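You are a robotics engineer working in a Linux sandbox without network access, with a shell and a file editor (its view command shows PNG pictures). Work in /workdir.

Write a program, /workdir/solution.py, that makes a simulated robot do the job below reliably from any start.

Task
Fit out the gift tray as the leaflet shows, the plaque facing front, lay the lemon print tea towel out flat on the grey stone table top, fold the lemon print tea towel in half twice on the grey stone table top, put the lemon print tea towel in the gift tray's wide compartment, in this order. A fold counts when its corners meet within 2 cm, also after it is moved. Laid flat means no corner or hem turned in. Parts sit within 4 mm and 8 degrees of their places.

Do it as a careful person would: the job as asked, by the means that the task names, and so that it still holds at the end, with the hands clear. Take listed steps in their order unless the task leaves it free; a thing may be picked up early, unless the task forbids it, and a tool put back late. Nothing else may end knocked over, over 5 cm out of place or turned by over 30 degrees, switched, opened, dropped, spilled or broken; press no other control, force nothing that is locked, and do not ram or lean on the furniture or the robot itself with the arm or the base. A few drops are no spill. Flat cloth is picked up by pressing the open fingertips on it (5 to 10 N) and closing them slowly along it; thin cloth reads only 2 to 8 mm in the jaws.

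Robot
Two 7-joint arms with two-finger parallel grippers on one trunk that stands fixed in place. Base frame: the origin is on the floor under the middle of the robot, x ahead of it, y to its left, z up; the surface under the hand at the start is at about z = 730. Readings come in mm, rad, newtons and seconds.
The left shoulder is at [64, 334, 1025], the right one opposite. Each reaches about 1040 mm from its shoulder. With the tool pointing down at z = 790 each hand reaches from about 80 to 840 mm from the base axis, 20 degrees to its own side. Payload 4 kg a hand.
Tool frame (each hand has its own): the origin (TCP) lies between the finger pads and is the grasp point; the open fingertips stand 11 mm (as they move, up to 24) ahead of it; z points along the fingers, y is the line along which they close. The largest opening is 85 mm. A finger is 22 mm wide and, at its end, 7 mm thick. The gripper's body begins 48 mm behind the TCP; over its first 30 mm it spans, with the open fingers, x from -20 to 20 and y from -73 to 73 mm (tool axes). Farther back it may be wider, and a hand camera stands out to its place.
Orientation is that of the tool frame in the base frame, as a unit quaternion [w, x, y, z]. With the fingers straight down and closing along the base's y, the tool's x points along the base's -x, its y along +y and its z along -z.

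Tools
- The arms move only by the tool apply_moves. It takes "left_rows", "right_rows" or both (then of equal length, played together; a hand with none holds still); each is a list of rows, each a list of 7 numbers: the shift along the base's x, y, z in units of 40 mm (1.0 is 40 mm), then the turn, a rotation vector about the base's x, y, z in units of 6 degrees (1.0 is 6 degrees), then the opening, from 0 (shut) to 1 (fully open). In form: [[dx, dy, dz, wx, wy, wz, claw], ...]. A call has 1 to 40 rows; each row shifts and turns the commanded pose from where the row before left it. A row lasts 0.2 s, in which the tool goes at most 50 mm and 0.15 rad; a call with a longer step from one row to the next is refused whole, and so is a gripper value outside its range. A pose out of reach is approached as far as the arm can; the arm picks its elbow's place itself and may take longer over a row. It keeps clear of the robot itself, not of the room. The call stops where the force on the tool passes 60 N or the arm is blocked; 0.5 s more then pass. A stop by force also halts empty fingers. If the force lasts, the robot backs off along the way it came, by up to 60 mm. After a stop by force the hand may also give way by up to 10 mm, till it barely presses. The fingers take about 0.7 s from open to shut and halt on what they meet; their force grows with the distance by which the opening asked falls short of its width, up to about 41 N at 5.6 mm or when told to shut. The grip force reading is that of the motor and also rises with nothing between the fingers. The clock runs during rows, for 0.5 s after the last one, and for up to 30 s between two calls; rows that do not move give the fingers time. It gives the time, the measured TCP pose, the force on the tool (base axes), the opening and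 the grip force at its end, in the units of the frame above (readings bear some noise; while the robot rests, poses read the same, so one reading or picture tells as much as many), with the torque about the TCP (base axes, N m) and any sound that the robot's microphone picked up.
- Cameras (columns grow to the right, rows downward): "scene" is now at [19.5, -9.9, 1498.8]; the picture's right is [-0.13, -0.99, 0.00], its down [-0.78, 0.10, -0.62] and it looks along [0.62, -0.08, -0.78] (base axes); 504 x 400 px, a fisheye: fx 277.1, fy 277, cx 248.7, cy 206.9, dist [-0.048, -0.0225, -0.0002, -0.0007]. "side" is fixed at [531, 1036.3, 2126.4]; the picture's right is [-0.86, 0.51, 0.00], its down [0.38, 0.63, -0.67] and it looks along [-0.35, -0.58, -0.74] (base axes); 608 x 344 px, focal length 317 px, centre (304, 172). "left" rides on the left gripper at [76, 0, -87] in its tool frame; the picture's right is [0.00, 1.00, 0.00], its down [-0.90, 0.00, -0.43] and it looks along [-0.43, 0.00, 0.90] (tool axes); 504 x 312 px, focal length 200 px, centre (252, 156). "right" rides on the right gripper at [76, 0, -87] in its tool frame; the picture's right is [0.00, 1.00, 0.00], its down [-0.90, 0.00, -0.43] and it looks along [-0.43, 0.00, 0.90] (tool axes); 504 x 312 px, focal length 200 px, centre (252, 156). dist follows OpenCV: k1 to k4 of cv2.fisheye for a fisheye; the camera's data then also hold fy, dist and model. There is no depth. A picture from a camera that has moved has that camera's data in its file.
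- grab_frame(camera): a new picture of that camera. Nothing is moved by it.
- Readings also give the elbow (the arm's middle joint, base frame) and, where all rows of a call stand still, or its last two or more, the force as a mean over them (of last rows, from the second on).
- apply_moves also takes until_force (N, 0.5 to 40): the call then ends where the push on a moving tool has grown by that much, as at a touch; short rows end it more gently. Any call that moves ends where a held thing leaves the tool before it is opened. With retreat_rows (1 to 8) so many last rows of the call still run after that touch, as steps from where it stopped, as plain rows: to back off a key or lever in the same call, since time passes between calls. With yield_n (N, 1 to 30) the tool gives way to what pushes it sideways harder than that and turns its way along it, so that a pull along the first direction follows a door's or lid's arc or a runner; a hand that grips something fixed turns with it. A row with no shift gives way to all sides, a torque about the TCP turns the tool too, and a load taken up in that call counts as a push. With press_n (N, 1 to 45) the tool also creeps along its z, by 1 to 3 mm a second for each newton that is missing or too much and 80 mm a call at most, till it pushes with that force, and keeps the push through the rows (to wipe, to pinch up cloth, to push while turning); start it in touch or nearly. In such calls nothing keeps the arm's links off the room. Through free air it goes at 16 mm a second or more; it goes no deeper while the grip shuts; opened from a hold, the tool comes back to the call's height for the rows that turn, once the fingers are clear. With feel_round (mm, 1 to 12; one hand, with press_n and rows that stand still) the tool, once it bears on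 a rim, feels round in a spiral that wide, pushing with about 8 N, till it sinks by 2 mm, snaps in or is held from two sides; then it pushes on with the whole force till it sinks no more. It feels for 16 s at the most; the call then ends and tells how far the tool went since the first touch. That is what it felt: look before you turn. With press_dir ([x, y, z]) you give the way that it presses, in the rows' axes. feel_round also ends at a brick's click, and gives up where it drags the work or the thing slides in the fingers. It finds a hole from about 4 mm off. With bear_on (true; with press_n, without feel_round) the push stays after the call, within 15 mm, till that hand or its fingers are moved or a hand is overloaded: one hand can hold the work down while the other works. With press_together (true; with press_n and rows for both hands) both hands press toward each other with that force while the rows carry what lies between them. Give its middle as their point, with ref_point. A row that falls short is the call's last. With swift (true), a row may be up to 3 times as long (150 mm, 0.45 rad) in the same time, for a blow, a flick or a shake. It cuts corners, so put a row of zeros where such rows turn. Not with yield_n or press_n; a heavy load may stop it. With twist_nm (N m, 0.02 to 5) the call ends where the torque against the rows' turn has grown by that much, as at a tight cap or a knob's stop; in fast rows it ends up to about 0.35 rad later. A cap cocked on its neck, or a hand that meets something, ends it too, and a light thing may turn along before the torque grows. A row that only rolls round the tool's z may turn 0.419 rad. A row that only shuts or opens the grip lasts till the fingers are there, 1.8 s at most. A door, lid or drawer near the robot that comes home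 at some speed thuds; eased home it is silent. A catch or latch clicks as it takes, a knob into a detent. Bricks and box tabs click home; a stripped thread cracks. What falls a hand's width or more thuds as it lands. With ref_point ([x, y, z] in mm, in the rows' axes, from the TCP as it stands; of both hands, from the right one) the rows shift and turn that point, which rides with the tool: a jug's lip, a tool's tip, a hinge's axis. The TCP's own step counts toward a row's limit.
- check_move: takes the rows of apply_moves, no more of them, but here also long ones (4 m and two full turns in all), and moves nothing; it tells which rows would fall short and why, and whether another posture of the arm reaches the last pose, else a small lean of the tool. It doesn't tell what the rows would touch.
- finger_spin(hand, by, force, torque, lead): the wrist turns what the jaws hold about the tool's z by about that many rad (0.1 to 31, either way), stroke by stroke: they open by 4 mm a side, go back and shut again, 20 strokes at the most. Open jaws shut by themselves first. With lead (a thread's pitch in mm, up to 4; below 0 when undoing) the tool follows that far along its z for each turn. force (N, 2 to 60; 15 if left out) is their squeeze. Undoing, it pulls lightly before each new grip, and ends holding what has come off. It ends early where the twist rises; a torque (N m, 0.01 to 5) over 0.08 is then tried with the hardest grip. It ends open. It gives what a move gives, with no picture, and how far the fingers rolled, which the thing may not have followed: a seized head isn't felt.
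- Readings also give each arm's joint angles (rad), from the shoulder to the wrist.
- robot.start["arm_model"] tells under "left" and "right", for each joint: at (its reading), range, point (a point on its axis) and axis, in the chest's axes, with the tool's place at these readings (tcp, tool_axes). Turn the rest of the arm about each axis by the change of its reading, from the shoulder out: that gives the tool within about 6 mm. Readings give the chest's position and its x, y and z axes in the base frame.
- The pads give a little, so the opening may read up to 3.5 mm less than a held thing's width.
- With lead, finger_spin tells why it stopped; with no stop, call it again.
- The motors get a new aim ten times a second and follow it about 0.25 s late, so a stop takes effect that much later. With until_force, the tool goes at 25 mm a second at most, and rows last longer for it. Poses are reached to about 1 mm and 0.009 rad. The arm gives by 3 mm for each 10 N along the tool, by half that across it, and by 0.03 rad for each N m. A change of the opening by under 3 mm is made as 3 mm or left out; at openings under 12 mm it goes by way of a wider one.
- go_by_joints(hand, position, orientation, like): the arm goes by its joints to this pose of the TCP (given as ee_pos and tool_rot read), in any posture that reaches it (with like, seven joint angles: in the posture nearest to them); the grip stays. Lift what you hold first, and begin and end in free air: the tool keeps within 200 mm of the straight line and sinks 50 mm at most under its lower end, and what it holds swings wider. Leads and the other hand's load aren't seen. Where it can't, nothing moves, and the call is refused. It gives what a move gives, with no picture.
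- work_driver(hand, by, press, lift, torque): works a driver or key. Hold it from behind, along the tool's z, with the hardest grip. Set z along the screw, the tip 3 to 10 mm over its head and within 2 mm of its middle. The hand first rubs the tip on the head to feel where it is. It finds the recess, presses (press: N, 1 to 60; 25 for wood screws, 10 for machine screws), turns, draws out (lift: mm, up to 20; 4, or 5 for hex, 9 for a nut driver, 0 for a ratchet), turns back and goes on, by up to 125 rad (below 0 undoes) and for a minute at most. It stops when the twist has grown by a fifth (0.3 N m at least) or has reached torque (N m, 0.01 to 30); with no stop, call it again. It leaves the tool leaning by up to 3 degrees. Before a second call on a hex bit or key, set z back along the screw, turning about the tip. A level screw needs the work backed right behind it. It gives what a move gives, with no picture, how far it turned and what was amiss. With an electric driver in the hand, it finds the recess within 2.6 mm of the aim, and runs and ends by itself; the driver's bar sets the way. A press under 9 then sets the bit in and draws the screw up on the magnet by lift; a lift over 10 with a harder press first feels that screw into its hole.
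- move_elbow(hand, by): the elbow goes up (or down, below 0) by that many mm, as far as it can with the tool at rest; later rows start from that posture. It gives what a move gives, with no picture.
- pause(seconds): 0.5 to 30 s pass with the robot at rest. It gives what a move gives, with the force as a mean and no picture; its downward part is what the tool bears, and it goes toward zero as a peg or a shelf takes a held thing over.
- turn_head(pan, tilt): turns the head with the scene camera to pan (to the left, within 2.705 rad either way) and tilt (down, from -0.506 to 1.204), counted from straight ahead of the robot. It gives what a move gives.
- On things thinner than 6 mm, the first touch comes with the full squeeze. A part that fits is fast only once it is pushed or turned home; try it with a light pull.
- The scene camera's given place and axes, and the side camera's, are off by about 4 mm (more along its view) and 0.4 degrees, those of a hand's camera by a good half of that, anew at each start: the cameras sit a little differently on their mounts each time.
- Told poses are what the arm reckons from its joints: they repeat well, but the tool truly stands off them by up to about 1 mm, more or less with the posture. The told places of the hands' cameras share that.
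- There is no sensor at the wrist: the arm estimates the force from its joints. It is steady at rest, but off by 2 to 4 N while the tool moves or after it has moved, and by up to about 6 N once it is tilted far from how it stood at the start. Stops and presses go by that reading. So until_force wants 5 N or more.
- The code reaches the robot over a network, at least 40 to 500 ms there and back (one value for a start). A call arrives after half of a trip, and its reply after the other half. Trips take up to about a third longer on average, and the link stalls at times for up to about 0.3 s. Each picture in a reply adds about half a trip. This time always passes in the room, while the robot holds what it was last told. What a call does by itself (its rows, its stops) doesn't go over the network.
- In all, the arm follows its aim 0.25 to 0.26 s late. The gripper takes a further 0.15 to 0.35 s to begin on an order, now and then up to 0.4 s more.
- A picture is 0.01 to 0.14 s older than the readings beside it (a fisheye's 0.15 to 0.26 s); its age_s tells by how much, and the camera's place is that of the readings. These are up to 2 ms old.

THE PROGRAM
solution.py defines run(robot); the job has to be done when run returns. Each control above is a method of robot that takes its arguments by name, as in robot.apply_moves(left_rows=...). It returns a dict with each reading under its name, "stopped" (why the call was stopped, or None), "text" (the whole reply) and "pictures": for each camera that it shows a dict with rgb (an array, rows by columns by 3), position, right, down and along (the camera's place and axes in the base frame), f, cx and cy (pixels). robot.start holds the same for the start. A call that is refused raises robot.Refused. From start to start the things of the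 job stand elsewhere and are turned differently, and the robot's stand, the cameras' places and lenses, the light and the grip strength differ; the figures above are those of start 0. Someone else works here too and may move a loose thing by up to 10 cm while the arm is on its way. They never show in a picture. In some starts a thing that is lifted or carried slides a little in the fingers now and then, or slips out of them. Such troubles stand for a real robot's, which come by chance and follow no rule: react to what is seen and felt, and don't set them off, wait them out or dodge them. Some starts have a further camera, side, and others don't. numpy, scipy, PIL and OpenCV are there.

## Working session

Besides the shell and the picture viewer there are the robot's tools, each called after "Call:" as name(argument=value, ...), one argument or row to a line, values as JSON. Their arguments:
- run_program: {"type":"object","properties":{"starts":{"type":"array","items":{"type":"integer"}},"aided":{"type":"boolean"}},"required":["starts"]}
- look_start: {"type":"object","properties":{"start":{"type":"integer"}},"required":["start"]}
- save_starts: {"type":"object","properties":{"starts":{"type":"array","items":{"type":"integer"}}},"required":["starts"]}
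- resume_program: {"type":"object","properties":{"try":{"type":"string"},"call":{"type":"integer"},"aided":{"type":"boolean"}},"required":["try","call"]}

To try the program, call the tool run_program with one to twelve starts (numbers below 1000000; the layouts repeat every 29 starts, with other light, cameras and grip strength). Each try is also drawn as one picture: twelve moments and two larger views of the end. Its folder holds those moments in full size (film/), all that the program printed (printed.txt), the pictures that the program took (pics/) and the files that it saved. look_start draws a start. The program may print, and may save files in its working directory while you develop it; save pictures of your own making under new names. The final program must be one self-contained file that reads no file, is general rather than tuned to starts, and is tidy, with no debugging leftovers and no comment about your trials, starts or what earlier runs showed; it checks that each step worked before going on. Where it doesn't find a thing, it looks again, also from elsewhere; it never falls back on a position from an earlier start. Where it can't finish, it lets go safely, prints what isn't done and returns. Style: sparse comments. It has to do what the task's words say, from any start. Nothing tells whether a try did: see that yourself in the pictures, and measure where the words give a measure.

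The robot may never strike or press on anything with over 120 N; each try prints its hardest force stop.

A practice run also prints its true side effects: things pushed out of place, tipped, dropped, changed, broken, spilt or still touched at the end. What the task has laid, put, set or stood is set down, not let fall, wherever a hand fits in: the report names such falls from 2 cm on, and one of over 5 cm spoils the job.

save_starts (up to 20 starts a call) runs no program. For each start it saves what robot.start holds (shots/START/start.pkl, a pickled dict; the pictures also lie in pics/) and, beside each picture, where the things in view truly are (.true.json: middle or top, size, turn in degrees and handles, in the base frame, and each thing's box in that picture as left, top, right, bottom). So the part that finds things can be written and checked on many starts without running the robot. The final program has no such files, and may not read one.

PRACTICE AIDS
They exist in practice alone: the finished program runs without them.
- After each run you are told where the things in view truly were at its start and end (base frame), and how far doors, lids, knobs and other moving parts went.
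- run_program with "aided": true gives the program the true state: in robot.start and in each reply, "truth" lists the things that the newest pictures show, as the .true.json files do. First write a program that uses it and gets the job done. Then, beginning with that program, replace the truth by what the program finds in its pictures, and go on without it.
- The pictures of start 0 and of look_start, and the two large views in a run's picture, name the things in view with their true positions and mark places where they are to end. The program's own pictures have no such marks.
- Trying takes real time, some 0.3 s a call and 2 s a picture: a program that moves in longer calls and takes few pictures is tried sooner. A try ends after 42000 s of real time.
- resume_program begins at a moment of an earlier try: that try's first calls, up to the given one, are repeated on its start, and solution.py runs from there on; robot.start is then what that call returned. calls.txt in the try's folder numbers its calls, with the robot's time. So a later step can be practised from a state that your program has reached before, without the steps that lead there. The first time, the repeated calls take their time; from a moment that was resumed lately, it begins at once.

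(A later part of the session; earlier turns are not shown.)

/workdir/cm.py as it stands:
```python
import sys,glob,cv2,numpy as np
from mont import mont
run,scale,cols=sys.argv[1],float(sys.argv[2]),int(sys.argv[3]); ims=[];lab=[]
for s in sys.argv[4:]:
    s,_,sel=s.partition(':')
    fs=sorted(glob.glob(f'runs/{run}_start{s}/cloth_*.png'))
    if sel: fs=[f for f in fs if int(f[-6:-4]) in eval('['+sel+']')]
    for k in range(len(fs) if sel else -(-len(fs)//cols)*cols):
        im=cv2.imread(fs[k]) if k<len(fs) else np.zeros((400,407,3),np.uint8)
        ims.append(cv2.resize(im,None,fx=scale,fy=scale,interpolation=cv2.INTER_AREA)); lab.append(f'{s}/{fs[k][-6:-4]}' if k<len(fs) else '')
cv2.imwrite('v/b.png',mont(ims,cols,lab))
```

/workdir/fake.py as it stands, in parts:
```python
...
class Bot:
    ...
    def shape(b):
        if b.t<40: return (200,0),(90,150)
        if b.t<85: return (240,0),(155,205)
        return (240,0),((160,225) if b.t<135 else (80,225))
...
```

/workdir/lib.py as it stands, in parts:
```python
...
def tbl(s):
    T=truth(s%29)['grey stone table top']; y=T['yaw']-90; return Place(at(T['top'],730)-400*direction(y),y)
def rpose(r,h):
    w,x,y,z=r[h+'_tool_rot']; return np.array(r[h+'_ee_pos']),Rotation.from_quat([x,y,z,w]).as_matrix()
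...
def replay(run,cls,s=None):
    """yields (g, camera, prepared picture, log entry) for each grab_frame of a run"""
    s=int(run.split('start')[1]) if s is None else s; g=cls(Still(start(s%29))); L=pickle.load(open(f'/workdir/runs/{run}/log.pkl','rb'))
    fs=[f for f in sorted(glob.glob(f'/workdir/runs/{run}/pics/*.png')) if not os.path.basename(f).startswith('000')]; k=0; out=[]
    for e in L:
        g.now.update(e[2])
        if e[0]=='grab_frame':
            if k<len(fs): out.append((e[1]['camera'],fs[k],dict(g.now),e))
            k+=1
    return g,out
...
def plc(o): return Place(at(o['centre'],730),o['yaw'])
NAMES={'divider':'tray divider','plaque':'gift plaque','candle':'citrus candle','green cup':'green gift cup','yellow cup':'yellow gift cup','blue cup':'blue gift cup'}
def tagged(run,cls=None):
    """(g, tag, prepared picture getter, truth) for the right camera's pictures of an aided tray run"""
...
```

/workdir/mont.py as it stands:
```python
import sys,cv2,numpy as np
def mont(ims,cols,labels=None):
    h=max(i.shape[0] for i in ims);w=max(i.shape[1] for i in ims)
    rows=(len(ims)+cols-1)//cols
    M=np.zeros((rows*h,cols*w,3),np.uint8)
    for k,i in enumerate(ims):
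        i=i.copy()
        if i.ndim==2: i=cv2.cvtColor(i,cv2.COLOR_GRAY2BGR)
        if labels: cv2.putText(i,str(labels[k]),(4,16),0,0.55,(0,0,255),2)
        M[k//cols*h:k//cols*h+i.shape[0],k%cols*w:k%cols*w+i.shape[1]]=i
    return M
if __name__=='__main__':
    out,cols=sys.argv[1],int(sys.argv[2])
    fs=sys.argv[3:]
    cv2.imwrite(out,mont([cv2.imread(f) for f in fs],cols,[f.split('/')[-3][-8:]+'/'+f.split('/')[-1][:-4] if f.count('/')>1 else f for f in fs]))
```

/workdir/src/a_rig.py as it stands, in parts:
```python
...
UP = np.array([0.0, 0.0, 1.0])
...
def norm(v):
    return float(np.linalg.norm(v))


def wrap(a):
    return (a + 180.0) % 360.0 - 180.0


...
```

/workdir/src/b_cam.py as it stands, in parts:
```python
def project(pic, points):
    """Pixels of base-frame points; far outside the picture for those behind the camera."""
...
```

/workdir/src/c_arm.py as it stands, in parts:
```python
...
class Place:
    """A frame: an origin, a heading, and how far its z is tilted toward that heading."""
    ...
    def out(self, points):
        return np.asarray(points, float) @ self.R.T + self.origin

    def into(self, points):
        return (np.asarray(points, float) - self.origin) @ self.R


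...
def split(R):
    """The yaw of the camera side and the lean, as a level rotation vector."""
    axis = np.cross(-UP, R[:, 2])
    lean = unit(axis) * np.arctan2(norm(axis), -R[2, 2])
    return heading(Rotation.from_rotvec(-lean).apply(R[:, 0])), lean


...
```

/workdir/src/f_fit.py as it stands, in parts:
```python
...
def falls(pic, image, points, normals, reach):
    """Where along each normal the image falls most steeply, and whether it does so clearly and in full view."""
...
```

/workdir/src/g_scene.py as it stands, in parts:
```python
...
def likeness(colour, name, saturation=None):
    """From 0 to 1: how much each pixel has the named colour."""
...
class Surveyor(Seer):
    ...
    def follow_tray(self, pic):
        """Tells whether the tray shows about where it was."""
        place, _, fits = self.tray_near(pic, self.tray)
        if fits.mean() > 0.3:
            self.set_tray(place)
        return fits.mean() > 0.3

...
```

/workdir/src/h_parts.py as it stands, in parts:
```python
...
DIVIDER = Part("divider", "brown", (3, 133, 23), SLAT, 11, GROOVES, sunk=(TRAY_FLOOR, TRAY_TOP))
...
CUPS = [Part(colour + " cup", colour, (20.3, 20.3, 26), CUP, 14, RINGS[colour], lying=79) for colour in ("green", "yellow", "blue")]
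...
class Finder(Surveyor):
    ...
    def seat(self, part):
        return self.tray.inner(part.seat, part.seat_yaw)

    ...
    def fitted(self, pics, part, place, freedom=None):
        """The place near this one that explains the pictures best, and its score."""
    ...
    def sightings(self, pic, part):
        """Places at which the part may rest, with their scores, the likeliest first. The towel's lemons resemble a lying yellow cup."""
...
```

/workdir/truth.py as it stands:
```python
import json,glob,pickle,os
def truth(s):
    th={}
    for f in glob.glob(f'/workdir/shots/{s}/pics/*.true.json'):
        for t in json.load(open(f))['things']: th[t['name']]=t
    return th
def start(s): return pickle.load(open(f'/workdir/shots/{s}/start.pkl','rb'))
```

```bash
cd /workdir && cat > t26.py <<'E'
from lib import *
for f in sorted(glob.glob('runs/02[23]*/log.pkl')+glob.glob('runs/034*/log.pkl')+[g for a in sys.argv[1:] for g in glob.glob('runs/%s*/log.pkl'%a)]):
    run=f.split('/')[1]
    if sys.argv[1:] and run[:3] not in sys.argv[1:]: continue
    L=pickle.load(open(f,'rb')); T={}; prev=None; out=[]
    for i,e in enumerate(L,1):
        for t in e[2].get('truth') or []: T[t['name']]=t
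        if 'tray divider' not in T or 'wooden gift tray' not in T: continue
        tr=plc(T['wooden gift tray']); o=T['tray divider']; q=tr.into(o['centre'])-DIVIDER.seat; y=wrap(2*(o['yaw']-tr.yaw))/2
        if e[0]=='apply_moves' and len(e[1].get('right_rows',[]))>=17 and e[1].get('until_force') and norm(q[:2])<8 and prev[0][2]>20:
            out.append('[%.1f %.1f %.0f y%.0f -> z%.0f t%d]'%(*prev[0],prev[1],q[2],o['tilt']))
        prev=(q,y)
    print(run,*out)
E
python3 t26.py; python3 -c "
from lib import *
T=truth(0)
for k in ('tray divider','gift plaque','wooden gift tray'): print(T[k])"
```

```text
022_start58 [0.3 0.6 37 y0 -> z-0 t0]
022_start59 [1.3 1.4 36 y0 -> z0 t0]
022_start61 [1.0 2.0 37 y1 -> z1 t0]
022_start62 [0.9 -0.5 37 y0 -> z0 t0]
022_start64 [0.8 1.7 37 y0 -> z0 t0]
022_start65 [0.5 -0.4 37 y0 -> z-0 t0]
022_start66 [1.4 2.2 37 y0 -> z15 t6]
022_start69 [0.9 2.8 37 y0 -> z-0 t0]
022_start71 [1.0 0.9 37 y0 -> z-0 t0]
022_start76 [0.7 1.4 36 y0 -> z0 t0]
022_start80 [1.3 1.7 37 y0 -> z27 t1] [1.0 -3.4 37 y0 -> z19 t6]
022_start86 [1.3 -1.7 38 y1 -> z15 t7]
023_start101 [0.3 0.3 33 y0 -> z0 t0]
023_start102 [1.5 1.4 37 y0 -> z0 t0]
023_start103 [0.7 -0.4 37 y-1 -> z0 t0]
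023_start106 [0.6 -4.3 36 y0 -> z21 t4] [0.3 -1.3 37 y0 -> z0 t0]
023_start108 [-0.3 2.2 37 y0 -> z30 t0] [0.5 3.4 37 y0 -> z15 t7]
023_start111
023_start114 [0.0 2.0 37 y-0 -> z0 t0]
023_start89 [0.4 2.1 37 y0 -> z15 t7] [0.4 -0.7 38 y0 -> z0 t0]
023_start92 [0.6 0.5 31 y0 -> z0 t0] [0.4 0.6 37 y0 -> z-0 t0]
023_start96 [1.8 0.5 37 y0 -> z0 t0]
023_start97 [1.0 -0.0 36 y0 -> z0 t0]
023_start99 [0.4 1.4 36 y0 -> z0 t0]
034_start116 [0.3 0.6 37 y0 -> z-0 t0]
034_start117 [0.6 0.2 37 y0 -> z0 t0]
034_start118 [0.4 3.5 37 y0 -> z29 t0]
034_start119
034_start120 [1.5 -2.6 38 y-1 -> z21 t4] [1.4 -2.7 38 y0 -> z16 t6]
034_start121
034_start122 [1.0 2.7 35 y0 -> z15 t6]
034_start123 [0.2 1.6 37 y0 -> z30 t0]
034_start124 [1.3 1.2 37 y1 -> z30 t1] [1.4 2.2 37 y1 -> z21 t4] [2.0 -1.9 37 y1 -> z15 t6]
034_start125 [1.5 -0.4 37 y0 -> z0 t0]
034_start126 [1.0 -0.0 37 y0 -> z0 t0]
034_start127 [1.9 2.9 31 y0 -> z21 t4] [1.0 1.8 31 y0 -> z15 t7]
{'name': 'tray divider', 'centre': [443.0, -98.0, 761.0], 'size': [6.0, 266.0, 46.0], 'yaw': -68.0, 'tilt': 0, 'foot_top_z': [738.0, 784.0], 'box': [165, 70, 238, 199]}
{'name': 'gift plaque', 'centre': [522.0, 30.0, 768.0], 'size': [60.0, 4.0, 60.0], 'yaw': -68.0, 'tilt': 0, 'foot_top_z': [738.0, 798.0], 'box': [259, 167, 289, 191]}
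{'name': 'wooden gift tray', 'centre': [465.0, -780.0, 748.0], 'size': [300.0, 276.0, 36.0], 'yaw': 173.0, 'tilt': 0, 'foot_top_z': [730.0, 766.0]}
```

```bash
cd /workdir && cat > t27.py <<'E'
from lib import *
rows=[]
for f in sorted(g for a in sys.argv[1:] for g in glob.glob('runs/%s*/log.pkl'%a)):
    run=f.split('/')[1]
    for g,tg,get,T in tagged(run):
        if tg[0]=='near' and tg[1]=='divider':
            o=T['tray divider']; pl=Place(o['centre'],o['yaw'])
            if o['tilt']>2 or norm(pl.origin-g.seat(DIVIDER).origin)<20: continue
            pic=get(); eye=pl.into(pic['position']); s=np.sign(eye[1]); ends=s*np.array([[0,1,0],[0,-1,0]])
            off,cl=falls(pic,-pic['colour'][...,1],pl.out((ends+UP)*DIVIDER.half),ends@pl.R.T,9)
            rows.append(off); print(run,eye.round(),off.round(1),cl.all(),g.mount.round(1))
        if tg[0]=='near' and tg[1]=='plaque': break
r=np.array(rows); print(r.mean(0),r.std(0),((r[:,0]-r[:,1])/2).mean(),((r[:,0]-r[:,1])/2).std())
E
python3 t27.py 023 034
```

```text
023_start101 [ -3. 115. 233.] [-0.6 -0.8] True [-2.  -0.   1.2  0.1 -0.1  0.3]
023_start102 [  2. 115. 228.] [-0.2 -5.2] False [ 0.6 -1.   5.2  0.3 -0.1 -0.1]
023_start103 [  1. 119. 235.] [-0.5 -1.4] True [ 1.4 -0.1 -1.7 -0.   0.  -0.1]
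023_start106 [  2. 153. 207.] [3. 7.] False [ 2.5 -1.1  1.4  0.2 -0.1 -0. ]
023_start106 [  -0. -120.  232.] [-5.3  8. ] False [ 2.5 -1.1  1.4  0.2 -0.1 -0. ]
023_start108 [ -2. 115. 234.] [-1.6  8. ] False [-1.9  1.1 -2.4 -0.4 -0.  -0.1]
023_start108 [   1. -119.  237.] [0.3 7. ] True [-1.9  1.1 -2.4 -0.4 -0.  -0.1]
023_start111 [  1. 117. 235.] [-0.1  7.8] False [-0.6 -0.8 -0.4  0.2 -0.1  0. ]
023_start114 [  1. 114. 225.] [-0.8  8.3] False [-0.8 -2.4  6.4 -0.  -0.1 -0.1]
023_start89 [ -0. 115. 235.] [-0.5  5.7] False [ 0.8  2.7 -2.1 -0.1 -0.   0.3]
023_start89 [  2. 113. 236.] [-8.4  9. ] False [ 0.8  2.7 -2.1 -0.1 -0.   0.3]
023_start92 [ -2. 114. 234.] [-0.7 -4.6] False [-1.4  2.2 -2.1 -0.2  0.3  0.3]
023_start92 [ -1. 115. 236.] [ 0.6 -6. ] False [-1.4  2.2 -2.1 -0.2  0.3  0.3]
023_start96 [  0. 115. 230.] [-1.2  0.8] True [ 0.3 -0.4  2.6  0.  -0.2 -0. ]
023_start97 [ -2. 118. 234.] [-0.1 -1. ] True [-1.6 -1.6 -0.2  0.   0.  -0. ]
023_start99 [  4. 118. 227.] [ 0.4 -5.2] False [-0.  -3.6  3.4  0.1 -0.   0.2]
034_start116 [ -2. 114. 235.] [-2.3  0.2] True [-1.3  1.9 -2.4  0.1 -0.1  0. ]
034_start117 [ -3. 113. 231.] [-0.7 -0.8] True [-2.2  1.2  1.6  0.1 -0.1 -0. ]
034_start118 [  0. 116. 233.] [ 0.  -6.4] False [-0.5 -0.4  1.1  0.1 -0.4 -0.1]
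034_start120 [  1. 152. 207.] [3.3 4.8] False [ 1.1 -1.8  1.6 -0.1  0.1 -0.1]
034_start122 [  2. 116. 234.] [-0.6  7.9] False [-0.6  1.  -0.8  0.  -0.2  0. ]
034_start123 [ -0. 114. 235.] [-0.6 -4.9] False [-1.6  1.5  1.4 -0.2 -0.   0.5]
034_start124 [ -1. 114. 231.] [-0.7  8.1] False [-3.   1.2  4.7 -0.1 -0.1  0.1]
034_start124 [ -5. 111. 230.] [-4.7  4.4] False [-3.   1.2  4.7 -0.1 -0.1  0.1]
034_start125 [ -0. 118. 231.] [-0.6 -0.6] True [-1.4 -3.1 -0.4  0.1  0.1 -0.1]
034_start126 [ -1. 116. 236.] [-0.5 -1.7] True [-2.2  0.2 -0.4  0.   0.   0.1]
034_start127 [  1. 153. 207.] [ 3.7 -1.3] True [-0.4 -1.7  1.6  0.1  0.2  0.4]
034_start127 [   1. -149.  209.] [ 3.4 -2. ] False [-0.4 -1.7  1.6  0.1  0.2  0.4]
[-0.57500895  1.60533653] [2.47558257 5.2076147 ] -1.0901727418184393 3.223231339720137
```

```bash
cd /workdir && cat > t27.py <<'E'
from lib import *
rows=[]
for f in sorted(g for a in sys.argv[1:] for g in glob.glob('runs/%s*/log.pkl'%a)):
    run=f.split('/')[1]
    for g,tg,get,T in tagged(run):
        if tg[0]=='after' and tg[1]=='divider':
            o=T['tray divider']; pl=Place(o['centre'],o['yaw'])
            if o['tilt']>2: continue
            pic=get(); eye=pl.into(pic['position']); ends=np.array([[0,1,0],[0,-1,0]]); g.follow_tray(pic); pl=g.seat(DIVIDER)
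            q,sc=g.fitted([pic],DIVIDER,pl)
            off,cl=falls(pic,-pic['colour'][...,1],pl.out((ends+UP)*DIVIDER.half),ends@pl.R.T,9)
            rows.append(off); print(run,eye.round(),off.round(1),cl.all(),pl.into(q.origin).round(1)[:2],round(sc,2))
        if tg[0]=='near' and tg[1]=='plaque': break
r=np.array(rows); print(r.mean(0),r.std(0),((r[:,0]-r[:,1])/2).mean(),((r[:,0]-r[:,1])/2).std())
E
python3 t27.py 034; cat > t28.py <<'E'
from lib import *
ims=[]
for run,want in (('034_start118','divider'),('034_start122','divider'),('034_start118','green cup')):
    for g,tg,get,T in tagged(run):
        if tg[0] in('near','after') and tg[1]==want: ims.append(get()['rgb'][...,::-1])
cv2.imwrite('v/b.png',np.vstack([np.hstack(ims[i:i+2]) for i in (0,2,4)]))
E
python3 t28.py
```

```text
034_start116 [-53. -67. 219.] [-0.5 -8.1] False [ 0.5 -4. ] 0.73
034_start117 [  25. -100.  216.] [-7.6  0. ] False [-0.   1.1] 0.98
034_start118 [-73.  -1. 217.] [ 0.1 -1.8] True [0.7 0.9] 0.96
034_start120 [ 72.   4. 216.] [ 0.4 -1.5] True [-0.1  1.1] 0.96
034_start122 [-76.   1. 219.] [-1.9 -0. ] True [ 0.3 -1.2] 0.88
034_start123 [-73.  -1. 216.] [0.1 3.2] False [0.2 0.1] 0.96
034_start124 [-74.   1. 213.] [ 0.4 -1.1] True [ 0.  -0.6] 0.97
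034_start125 [-66. -33. 219.] [ 0.  -1.3] False [ 0.3 -0.4] 0.94
034_start126 [-67. -32. 217.] [ 7.8 -0.5] False [-0.2  2.6] 0.97
[-0.13447304 -1.24091651] [3.6832954  2.80433901] 0.5532217389577723 2.344029003657325
```

View /workdir/v/b.png

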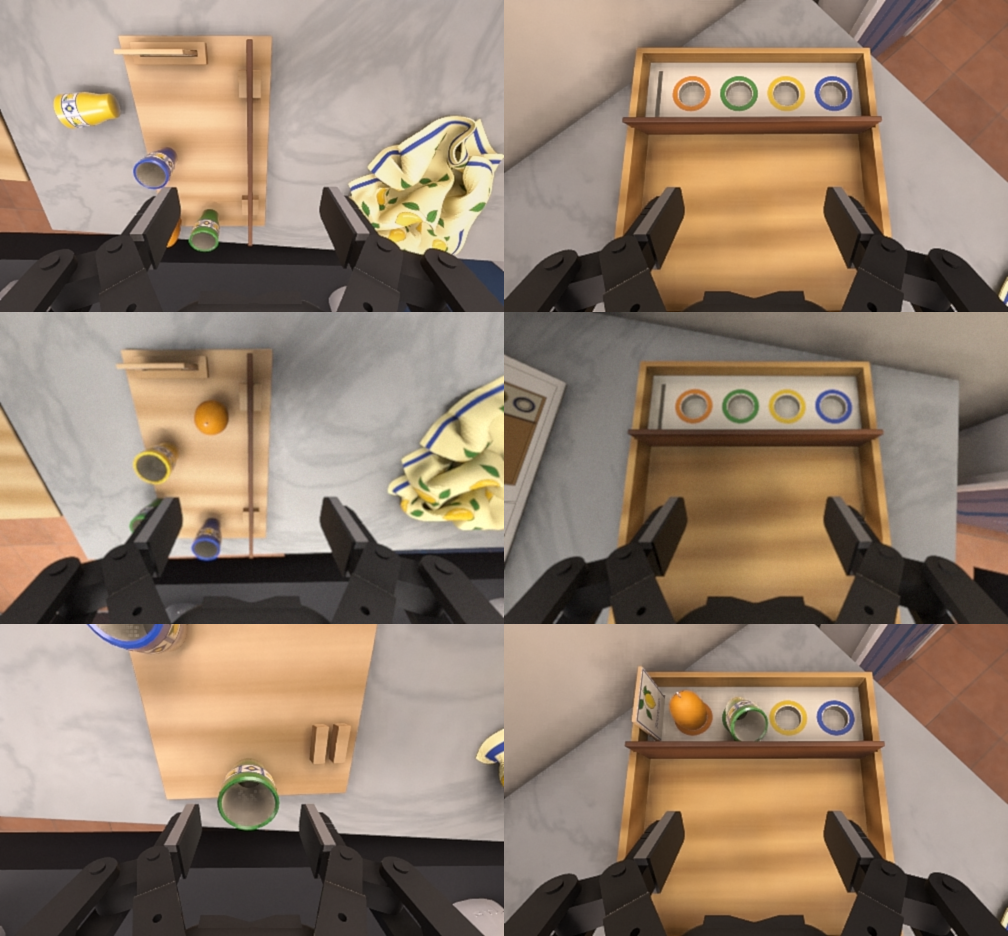

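```bash
cd /workdir && cat > t28.py <<'E'
from lib import *
ims=[]
run='034_start122'
L=pickle.load(open(f'runs/{run}/log.pkl','rb'))
g0,F=replay(run,Finder); R=[o for o in F if o[0]=='right']
for o,(g,tg,get,T) in zip(R,tagged(run)):
    if 'mount' in o[3][2]:
        pic=get(); t=T['blue gift cup']; pl=Place(t['centre'],0); u,v=project(pic,pl.origin).astype(int); P_=CUPS[2]
        print(round(g.fitted([pic],P_,pl)[1],2),[(round(norm(p.origin-pl.origin)),round(s,2)) for p,s in g.sightings(pic,P_)[:3]],pl.into(pic['position']).round())
        cut=lambda im:cv2.resize(np.pad(im,((40,40),(40,40),(0,0)))[v+10:v+70,u+10:u+70],None,fx=3,fy=3,interpolation=cv2.INTER_NEAREST)
        ims.append(np.vstack([cut(pic['rgb'][...,::-1]),cut((255*P_.likeness(pic)).astype(np.uint8)[...,None].repeat(3,2))])); last=pic
a=np.hstack(ims); b=np.zeros((312,a.shape[1],3),np.uint8); b[:,:504]=last['rgb'][...,::-1]
cv2.imwrite('v/b.png',np.vstack([a,b]))
E
python3 t28.py
```

```text
0.0 [(835, np.float64(0.0)), (844, np.float64(0.0)), (856, np.float64(0.0))] [ 171. -713.  179.]Traceback (most recent call last):
  File "/workdir/t28.py", line 11, in <module>
    ims.append(np.vstack([cut(pic['rgb'][...,::-1]),cut((255*P_.likeness(pic)).astype(np.uint8)[...,None].repeat(3,2))])); last=pic
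                          ~~~^^^^^^^^^^^^^^^^^^^^^^
  File "/workdir/t28.py", line 10, in <lambda>
    cut=lambda im:cv2.resize(np.pad(im,((40,40),(40,40),(0,0)))[v+10:v+70,u+10:u+70],None,fx=3,fy=3,interpolation=cv2.INTER_NEAREST)
                  ~~~~~~~~~~^^^^^^^^^^^^^^^^^^^^^^^^^^^^^^^^^^^^^^^^^^^^^^^^^^^^^^^^^^^^^^^^^^^^^^^^^^^^^^^^^^^^^^^^^^^^^^^^^^^^^^^^
cv2.error: OpenCV(4.12.0) /io/opencv/modules/imgproc/src/resize.cpp:4208: error: (-215:Assertion failed) !ssize.empty() in function 'resize'
```

View /workdir/v/b.png

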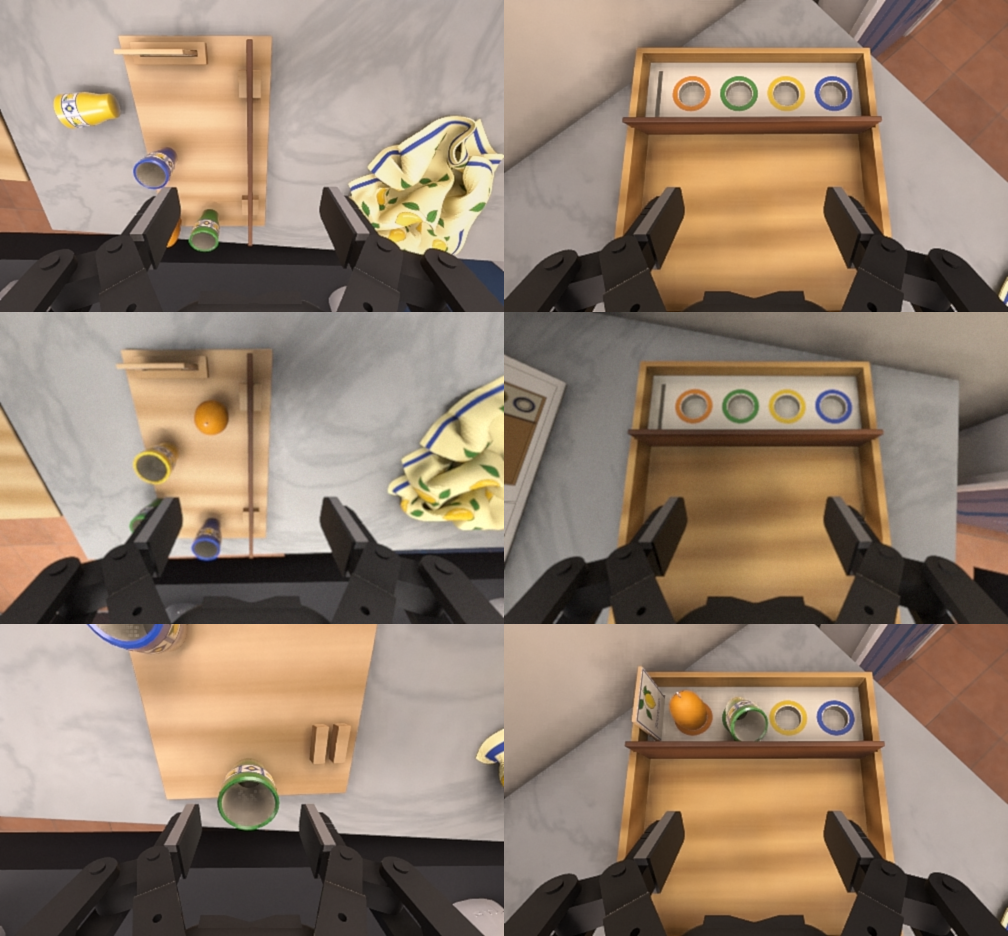

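```bash
cd /workdir && sed -i "s/if 'mount' in o\[3\]\[2\]:/if 'mount' in o[3][2] and o[2]['right_ee_pos'][2]>950:/" t28.py && python3 t28.py
```

```text
0.92 [(1, np.float64(0.92)), (1, np.float64(0.92)), (339, np.float64(0.89))] [107.  24. 366.]
0.88 [(339, np.float64(0.9)), (1, np.float64(0.88)), (1, np.float64(0.88))] [107.  24. 365.]
0.89 [(338, np.float64(0.91)), (1, np.float64(0.89)), (1, np.float64(0.89))] [106.  25. 366.]
0.91 [(1, np.float64(0.91)), (1, np.float64(0.91)), (338, np.float64(0.89))] [108.  24. 366.]
0.88 [(335, np.float64(0.91)), (1, np.float64(0.87)), (1, np.float64(0.87))] [107.  25. 366.]
```

View /workdir/v/b.png

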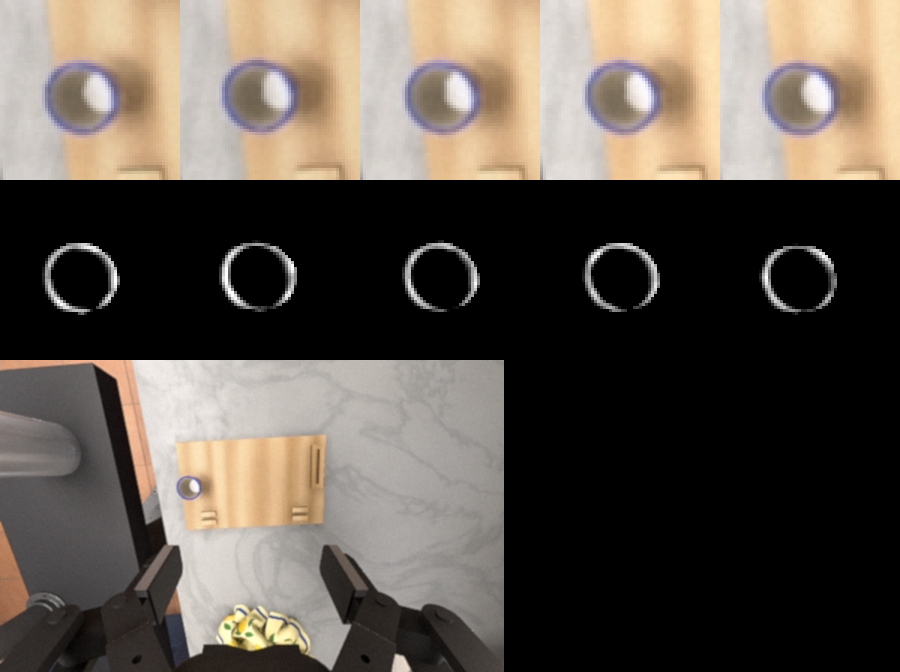

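```bash
cd /workdir && sed '/DONE/q' runs/034_start122/out.txt | tail -22 | cut -c1-170; python3 - <<'E'
from lib import *
L=pickle.load(open('runs/034_start122/log.pkl','rb')); t=tbl(122)
print(t.origin,t.yaw,truth(122%29)['blue gift cup']['centre'])
for i in range(180,236):
    n,a,r,_=L[i]
    if 'right_ee_pos' in r and (r.get('stopped') or n!='apply_moves' or 'short' in r['text']):
        p,R=rpose(r,'right'); y,l=split(R); print(i+1,n,t.into(p).round(),round(y),np.degrees(l).round()[:2],np.round(r['right_joint angles'],1),t.into(r['left_ee_pos']).round())
E
```

```text
    see [-0.1, 0.6, 0.0]
    down True -0.2 []
    seated True [1.4, -0.9, 0.0] 0
stock ['blue cup']
blue cup r cost 9.6 -70 w41 bench79 c177
    unconfirmed 0.00 [-5.9, -3.1, 0.0] true [91.1, 322.8, 14.7] tilt0/79
    TROUBLE blue cup is not where it was c180 [-3.0, 22.0, 68.0] 62.4
    peer 0.35 [3.3, 521.8, 14.7] tilt0/79
  ! 197 ["right hand out of reach, approached as far as the arm can: row 13 (row 13: the arm would meet the robot's body; short by 18.0 mm a"]
  ! 199 ['right hand out of reach, approached as far as the arm can: row 3 (row 3: the arm would meet the other arm; short by 16.0 mm and 0.']
  ! 201 ['right hand out of reach, approached as far as the arm can: row 2 (row 2: the arm would meet the other arm; short by 6.0 mm and 0.0']
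  ! 203 ["right hand out of reach, approached as far as the arm can: row 8 (row 8: the arm would meet the robot's body; short by 6.0 mm and "]
    peer 0.26 [79.8, 382.4, -61.6] tilt0/55
    peer 0.52 [-16.5, 514.4, 2.0] tilt0/87
    peer 0.53 [-185.2, 437.6, 20.9] tilt0/72
  ! 237 ['right hand out of reach, approached as far as the arm can: row 14 (row 14: the arm would meet the other arm; short by 13.0 mm and ']
  ! 239 ["right hand out of reach, approached as far as the arm can: row 2 (row 2: the arm would meet the robot's body; short by 22.0 mm and"]
  ! 241 ['right hand out of reach, approached as far as the arm can: row 3 (row 3: the arm would meet the other arm; short by 15.0 mm and 0.']
  ! 252 ['stopped in row 8 (right hand): the arm was blocked (upper arm on something outside); the commanded pose is now the measured one']
    peer 0.33 [-24.5, 513.9, 14.7] tilt0/79
TRAY FAILED the blue cup is not to be seen
DONE t 476.4 real 896
[ 231.06092194 -107.98096257  730.        ] 1.0 [308.0, 246.0, 764.0]
190 move_elbow [   3. -258.  124.] 91 [12.  8.] [-0.7  0.3 -0.4  2.4 -0.1  0.7  2. ] [ 83. 780. 349.]
192 move_elbow [   2. -267.  124.] 113 [14.  6.] [-0.9  0.3 -0.5  2.4 -0.1  0.7  2.5] [ 83. 780. 349.]
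195 move_elbow [191. 266. 297.] 81 [12. -2.] [ 0.7  0.6 -0.4  1.1  0.1  1.3  0.4] [ 83. 780. 349.]
197 apply_moves [ 12. 342. 136.] 5 [ -2. -27.] [ 1.6  0.8  0.2  1.3  0.3  1.  -1.6] [ 83. 780. 349.]
199 apply_moves [  3. 348. 129.] -1 [ -2. -29.] [ 1.6  0.9  0.2  1.3  0.4  1.  -1.8] [ 83. 780. 349.]
201 apply_moves [  3. 347. 131.] -3 [ -2. -30.] [ 1.6  0.9  0.2  1.3  0.5  1.  -1.8] [ 83. 779. 349.]
203 apply_moves [-66.  99. 120.] -16 [ -8. -28.] [ 1.8  0.5  0.1  2.1  0.6  0.8 -2.4] [ 83. 779. 348.]
208 move_elbow [  3. -99. 106.] 87 [11. 19.] [ 0.   0.4 -0.2  2.3 -0.3  0.7  1.5] [ 83. 780. 349.]
210 move_elbow [ 31. -97. 106.] 121 [26. 16.] [-0.3  0.5 -0.3  2.4 -0.5  0.7  2.5] [ 83. 780. 349.]
215 move_elbow [  73. -125.  185.] -50 [-5.  4.] [ 1.1  0.2  0.7  2.2 -0.1  0.9 -1.2] [ 83. 780. 349.]
217 move_elbow [  14. -187.  126.] -117 [-13.   7.] [ 1.   0.3  0.7  2.4  0.   0.7 -2.4] [ 83. 780. 349.]
226 move_elbow [210. -23. 107.] -53 [-24. -18.] [ 1.   0.7  0.3  1.9  0.5  0.8 -2.1] [ 83. 780. 349.]
229 move_elbow [ 190. -149.  107.] 55 [17.  5.] [-0.3  0.6 -0.3  2.  -0.2  0.7  1.1] [ 83. 780. 349.]
231 move_elbow [ 255. -178.  107.] 87 [30. -2.] [-0.4  0.7 -0.2  1.9 -0.6  0.8  2.2] [ 83. 780. 349.]
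```

```bash
cd /workdir && for s in 116 120 125 126; do echo == $s; sed -n '/^TOWEL/,$p' runs/034_start$s/out.txt | sed 's/\[\[.*\]\]//; s/ c=.* r=[0-9]*//' | cut -c1-90 | grep -v '^  !' | tr '\n' '|' | sed 's/  */ /g' | cut -c1-1500; echo; done; python3 cm.py 034 0.42 8 116,120,125,126
```

```text
== 116
TOWEL| slid board seen [-1.2, 2.3, 0.5] 435 -21 F 3 |S1r a=0.33 n=0 0.32 85.1 85.1| lay flap 0 cost 12.1 span 221 yaw -90 swing 97| pinch right 7.3/22 left 4.8/38| stretched [3.1, 3.1] 283 |S2r a=0.53 n=1 0.52 85.1 85.1| lay flap 0 cost 8.2 span 321 yaw -90 swing 58| pinch right 3.1/16 left 2.8/15|S3r a=0.69 n=1 0.69 85.1 85.1| lay flap 0 cost 7.8 span 366 yaw -180 swing 87| pinch right 3.9/8 left 3.6/38| stretched [3.1, 3.6] 390 taut|S4r a=0.66 n=3 0.67 85.1 85.1| lay flap 55 cost -4.2 span 200 yaw -90 swing 3| pinch right 3.1/38 left 2.8/6| stretched [2.8, 2.5] 283 |S5r a=0.85 n=4 [302, 374, 304, 396] [4, 3, 4, 6] hem=1.00 0.86 85.1 85.1| lay flap 54 cost -4.3 span 280 yaw -90 swing 5| pinch right 2.8/17 left 3.6/12|S6r a=0.87 n=4 [290, 364, 309, 412] [6, 4, 3, 6] hem=1.00 0.87 85.1 85.1| lay flap 53 cost -4.3 span 281 yaw 90 swing 3| pinch right 2.8/12 left 2.8/14|S7r a=0.84 n=4 [307, 383, 303, 371] [1, 4, 4, 7] hem=0.97 0.85 85.1 85.1| lay flap 54 cost -4.3 span 284 yaw -90 swing -2| pinch right 2.8/6 left 2.8/12|S8r a=0.85 n=4 [309, 373, 310, 381] [4, 4, 2, 4] hem=1.00 0.85 85.1 85.1| lay flap 54 cost -4.3 span 284 yaw -90 swing 1| pinch right 9.5/36 left 3.9/38| put_down Slipped: a thing slips out of the fingers|S9r a=0.31 n=1 0.31 85.1 84.8| lay flap 0 cost 7.6 span 220 yaw -90 swing 40| pinch right 2.5/10 left 2.8/12| stretched [2.8, 2.5] 283 |S10r a=0.41 n=3 0.41 85.1 85.1| loosen| pinch right 2.8/10|S11r a=0.42 n=0 0.41 85.1 85.1|SPREAD False 608 [57, 398, 88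, 390]|

== 120
TOWEL| slid board seen [-4.6, -0.8, 0.6] 447 -1 F 5 |S1r a=0.35 n=1 0.33 85.0 85.0| lay flap 0 cost 11.2 span 132 yaw 90 swing -88| put_down Slipped: a thing slips out of the fingers|S2r a=0.35 n=2 0.33 84.7 85.0| lay flap 61 cost 0.4 span 222 yaw 90 swing -82| pinch right 2.8/11 left 10.5/36| stretched [2.8, 2.8] 283 |S3r a=0.53 n=3 0.54 85.0 85.0| lay flap 56 cost -4.2 span 277 yaw -90 swing -21| pinch right 2.8/13 left 2.8/10| stretched [2.8, 2.8] 283 |S4r a=0.88 n=4 [300, 396, 305, 396] [1, 3, 9, 3] hem=1.00 0.89 85.0 85.0| lay flap 55 cost -4.3 span 278 yaw 90 swing 2| pinch right 2.8/6 left 2.8/7|S5r a=0.83 n=4 [310, 373, 307, 369] [3, 3, 6, 3] hem=1.00 0.83 85.0 85.0| lay flap 54 cost -4.3 span 345 yaw -180 swing 0| pinch right 2.8/8 left 3.8/39| stretched [3.8, 2.8] 353 taut|S6r a=0.67 n=4 [254, 371, 258, 360] [6, 4, 9, 7] hem=1.00 0.69 85.0 85.0| lay flap 55 cost -4.2 span 340 yaw 0 swing -1| pinch right 2.8/7 left 6.3/20| stretched [3.8, 2.8] 358 taut|S7r a=0.72 n=4 [235, 337, 274, 450] [4, 3, -1, 5] hem=1.00 0.73 85.0 85.0| loosen| pinch left 3.8/13| put_down Trouble: the arms do not get through with the towel: out of reach|S8r a=0.16 n=0 0.17 85.0 85.0| loosen| pinch right 11.5/38|S9r a=0.29 n=2 0.29 85.0 84.7| lay flap 0 cost 7.6 span 225 yaw 90 swing -95| put_down Slipped: a thing slips out of the fingers|S10r a=0.32 n=2 0.31 84.7 85.0| lay flap 0 cost 7.5 span 223 yaw 90 swing -96| pinch right 2.4/14 left 2.4/38| stretched [2.4, 2.4] 283 |S11r a=0.52 n=1 0.54 8

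== 125
TOWEL| slid board seen [4.7, 2.7, 0.6] 428 -8 F 3 |S1r a=0.35 n=1 0.36 85.3 85.3| lay flap 0 cost 11.1 span 221 yaw -90 swing -8| pinch right 3.6/6 left 3.6/8| stretched [2.9, 2.9] 283 |S2r a=0.71 n=1 0.72 85.3 85.3| lay flap 103 cost 4.0 span 256 yaw -90 swing 71| pinch right 3.1/5 left 2.9/9| stretched [2.9, 2.9] 283 |S3r a=0.53 n=3 0.54 85.3 85.3| lay flap 54 cost -2.6 span 315 yaw -90 swing 4| pinch right 3.9/8 left 3.1/5|S4r a=0.54 n=1 0.54 85.3 85.3| loosen| pinch right 3.1/5|S5r a=0.31 n=1 0.31 85.3 85.3| lay flap 0 cost 9.2 span 313 yaw -90 swing 79| pinch right 3.6/28 left 2.9/8|S6r a=0.64 n=3 0.63 85.3 85.3| lay flap 54 cost -4.1 span 379 yaw -180 swing 98| pinch right 2.9/7 left 3.9/7| stretched [2.9, 2.9] 413 |S7r a=0.76 n=4 [239, 449, 234, 438] [13, 4, 3, 3] hem=1.00 0.78 85.3 85.3| lay flap 55 cost -4.3 span 203 yaw 90 swing -2| pinch right 6.0/13 left 3.1/5| stretched [2.9, 3.9] 219 taut|S8r a=0.65 n=4 [225, 402, 202, 409] [3, 3, 4, 5] hem=1.00 0.67 85.3 85.3| lay flap 56 cost -4.2 span 200 yaw -90 swing -3| pinch right 3.6/5 left 3.6/29| stretched [2.3, 2.9] 283 |S9r a=0.87 n=4 [300, 395, 310, 397] [9, 1, 2, 1] hem=1.00 0.88 85.3 84.8| lay flap 53 cost -4.3 span 362 yaw -180 swing 9| pinch right 2.9/8 left 2.9/10| stretched [2.9, 2.9] 413 |S10r a=0.77 n=4 [450, 237, 424, 266] [1, 1, 5, 1] hem=1.00 0.78 85.3 85.3|SPREAD False 528 [264, 450, 237, 427]|

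== 126
TOWEL| slid board seen [-7.4, 1.0, 0.8] 423 -6 F 3 |S1r a=0.29 n=0 0.29 84.8 85.2| lay flap 0 cost 13.6 span 213 yaw 90 swing -73| pinch right 3.1/6 left 7.2/8| stretched [2.9, 2.9] 283 |S2r a=0.64 n=3 0.66 85.2 85.2| lay flap 55 cost -4.2 span 276 yaw -90 swing -17| pinch right 4.0/5 left 3.6/4| stretched [3.1, 3.1] 283 |S3r a=0.82 n=4 [307, 371, 303, 376] [4, 5, 6, 1] hem=1.00 0.83 85.2 85.2| lay flap 54 cost -4.3 span 278 yaw 90 swing 1| pinch right 2.9/8 left 3.6/5| stretched [2.9, 2.9] 283 |S4r a=0.88 n=4 [312, 397, 304, 393] [3, 2, 5, 5] hem=1.00 0.88 85.2 85.2| lay flap 54 cost -4.3 span 283 yaw -90 swing 3| pinch right 2.9/6 left 2.9/7|S5r a=0.83 n=4 [308, 372, 304, 376] [4, 3, 4, 3] hem=1.00 0.84 85.2 85.2| lay flap 54 cost -4.3 span 345 yaw -180 swing -1| pinch right 4.0/20 left 2.9/7| stretched [2.9, 3.1] 355 taut|S6r a=0.66 n=3 0.67 85.2 85.2| lay flap 54 cost -4.3 span 342 yaw 0 swing -6| pinch right 3.6/7 left 2.9/21| stretched [2.4, 2.9] 413 |S7r a=0.75 n=4 [235, 443, 231, 453] [2, 4, 6, 3] hem=1.00 0.76 85.2 85.2| loosen| pinch right 3.1/3|S8r a=0.36 n=1 0.36 85.2 85.2| lay flap 0 cost 9.5 span 381 yaw 0 swing 7| pinch right 12.0/20 left 3.6/21| stretched [3.1, 4.3] 413 |S9r a=0.50 n=2 0.5 85.2 85.2| lay flap 55 cost -4.3 span 381 yaw -180 swing 29| pinch right 3.1/4 left 3.1/21| stretched [3.1, 2.9] 413 |S10r a=0.63 n=4 [364, 306, 502, 79] [-13, 2, 3, 5] hem=0.78 0.64 84.8 85.2|SPREAD False 532 [304, 458, 81, 438]|
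Traceback (most recent call last):
  File "/workdir/cm.py", line 11, in <module>
    cv2.imwrite('v/b.png',mont(ims,cols,lab))
                          ~~~~^^^^^^^^^^^^^^
  File "/workdir/mont.py", line 3, in mont
    h=max(i.shape[0] for i in ims);w=max(i.shape[1] for i in ims)
ValueError: max() iterable argument is empty
```

View /workdir/v/b.png

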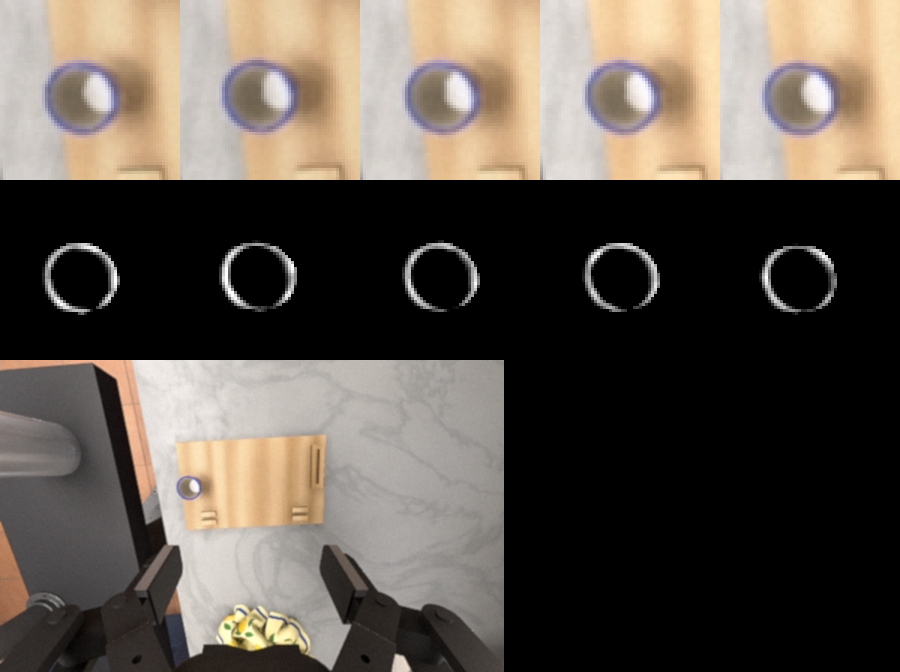

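```bash
cd /workdir && cat cm.py; python3 - <<'E'
import cv2,numpy as np
fs=[(116,5),(116,6),(116,8),(120,4),(120,5),(125,7),(126,3),(126,4)]
ims=[cv2.imread('/workdir/runs/034_start%d/cloth_%02d.png'%f)[80:370,45:365] for f in fs]
cv2.imwrite('/workdir/v/b.png',np.vstack([np.hstack(ims[:4]),np.hstack(ims[4:])]))
E
```

```text
import sys,glob,cv2,numpy as np
from mont import mont
run,scale,cols=sys.argv[1],float(sys.argv[2]),int(sys.argv[3]); ims=[];lab=[]
for s in sys.argv[4:]:
    s,_,sel=s.partition(':')
    fs=sorted(glob.glob(f'runs/{run}_start{s}/cloth_*.png'))
    if sel: fs=[f for f in fs if int(f[-6:-4]) in eval('['+sel+']')]
    for k in range(len(fs) if sel else -(-len(fs)//cols)*cols):
        im=cv2.imread(fs[k]) if k<len(fs) else np.zeros((400,407,3),np.uint8)
        ims.append(cv2.resize(im,None,fx=scale,fy=scale,interpolation=cv2.INTER_AREA)); lab.append(f'{s}/{fs[k][-6:-4]}' if k<len(fs) else '')
cv2.imwrite('v/b.png',mont(ims,cols,lab))
```

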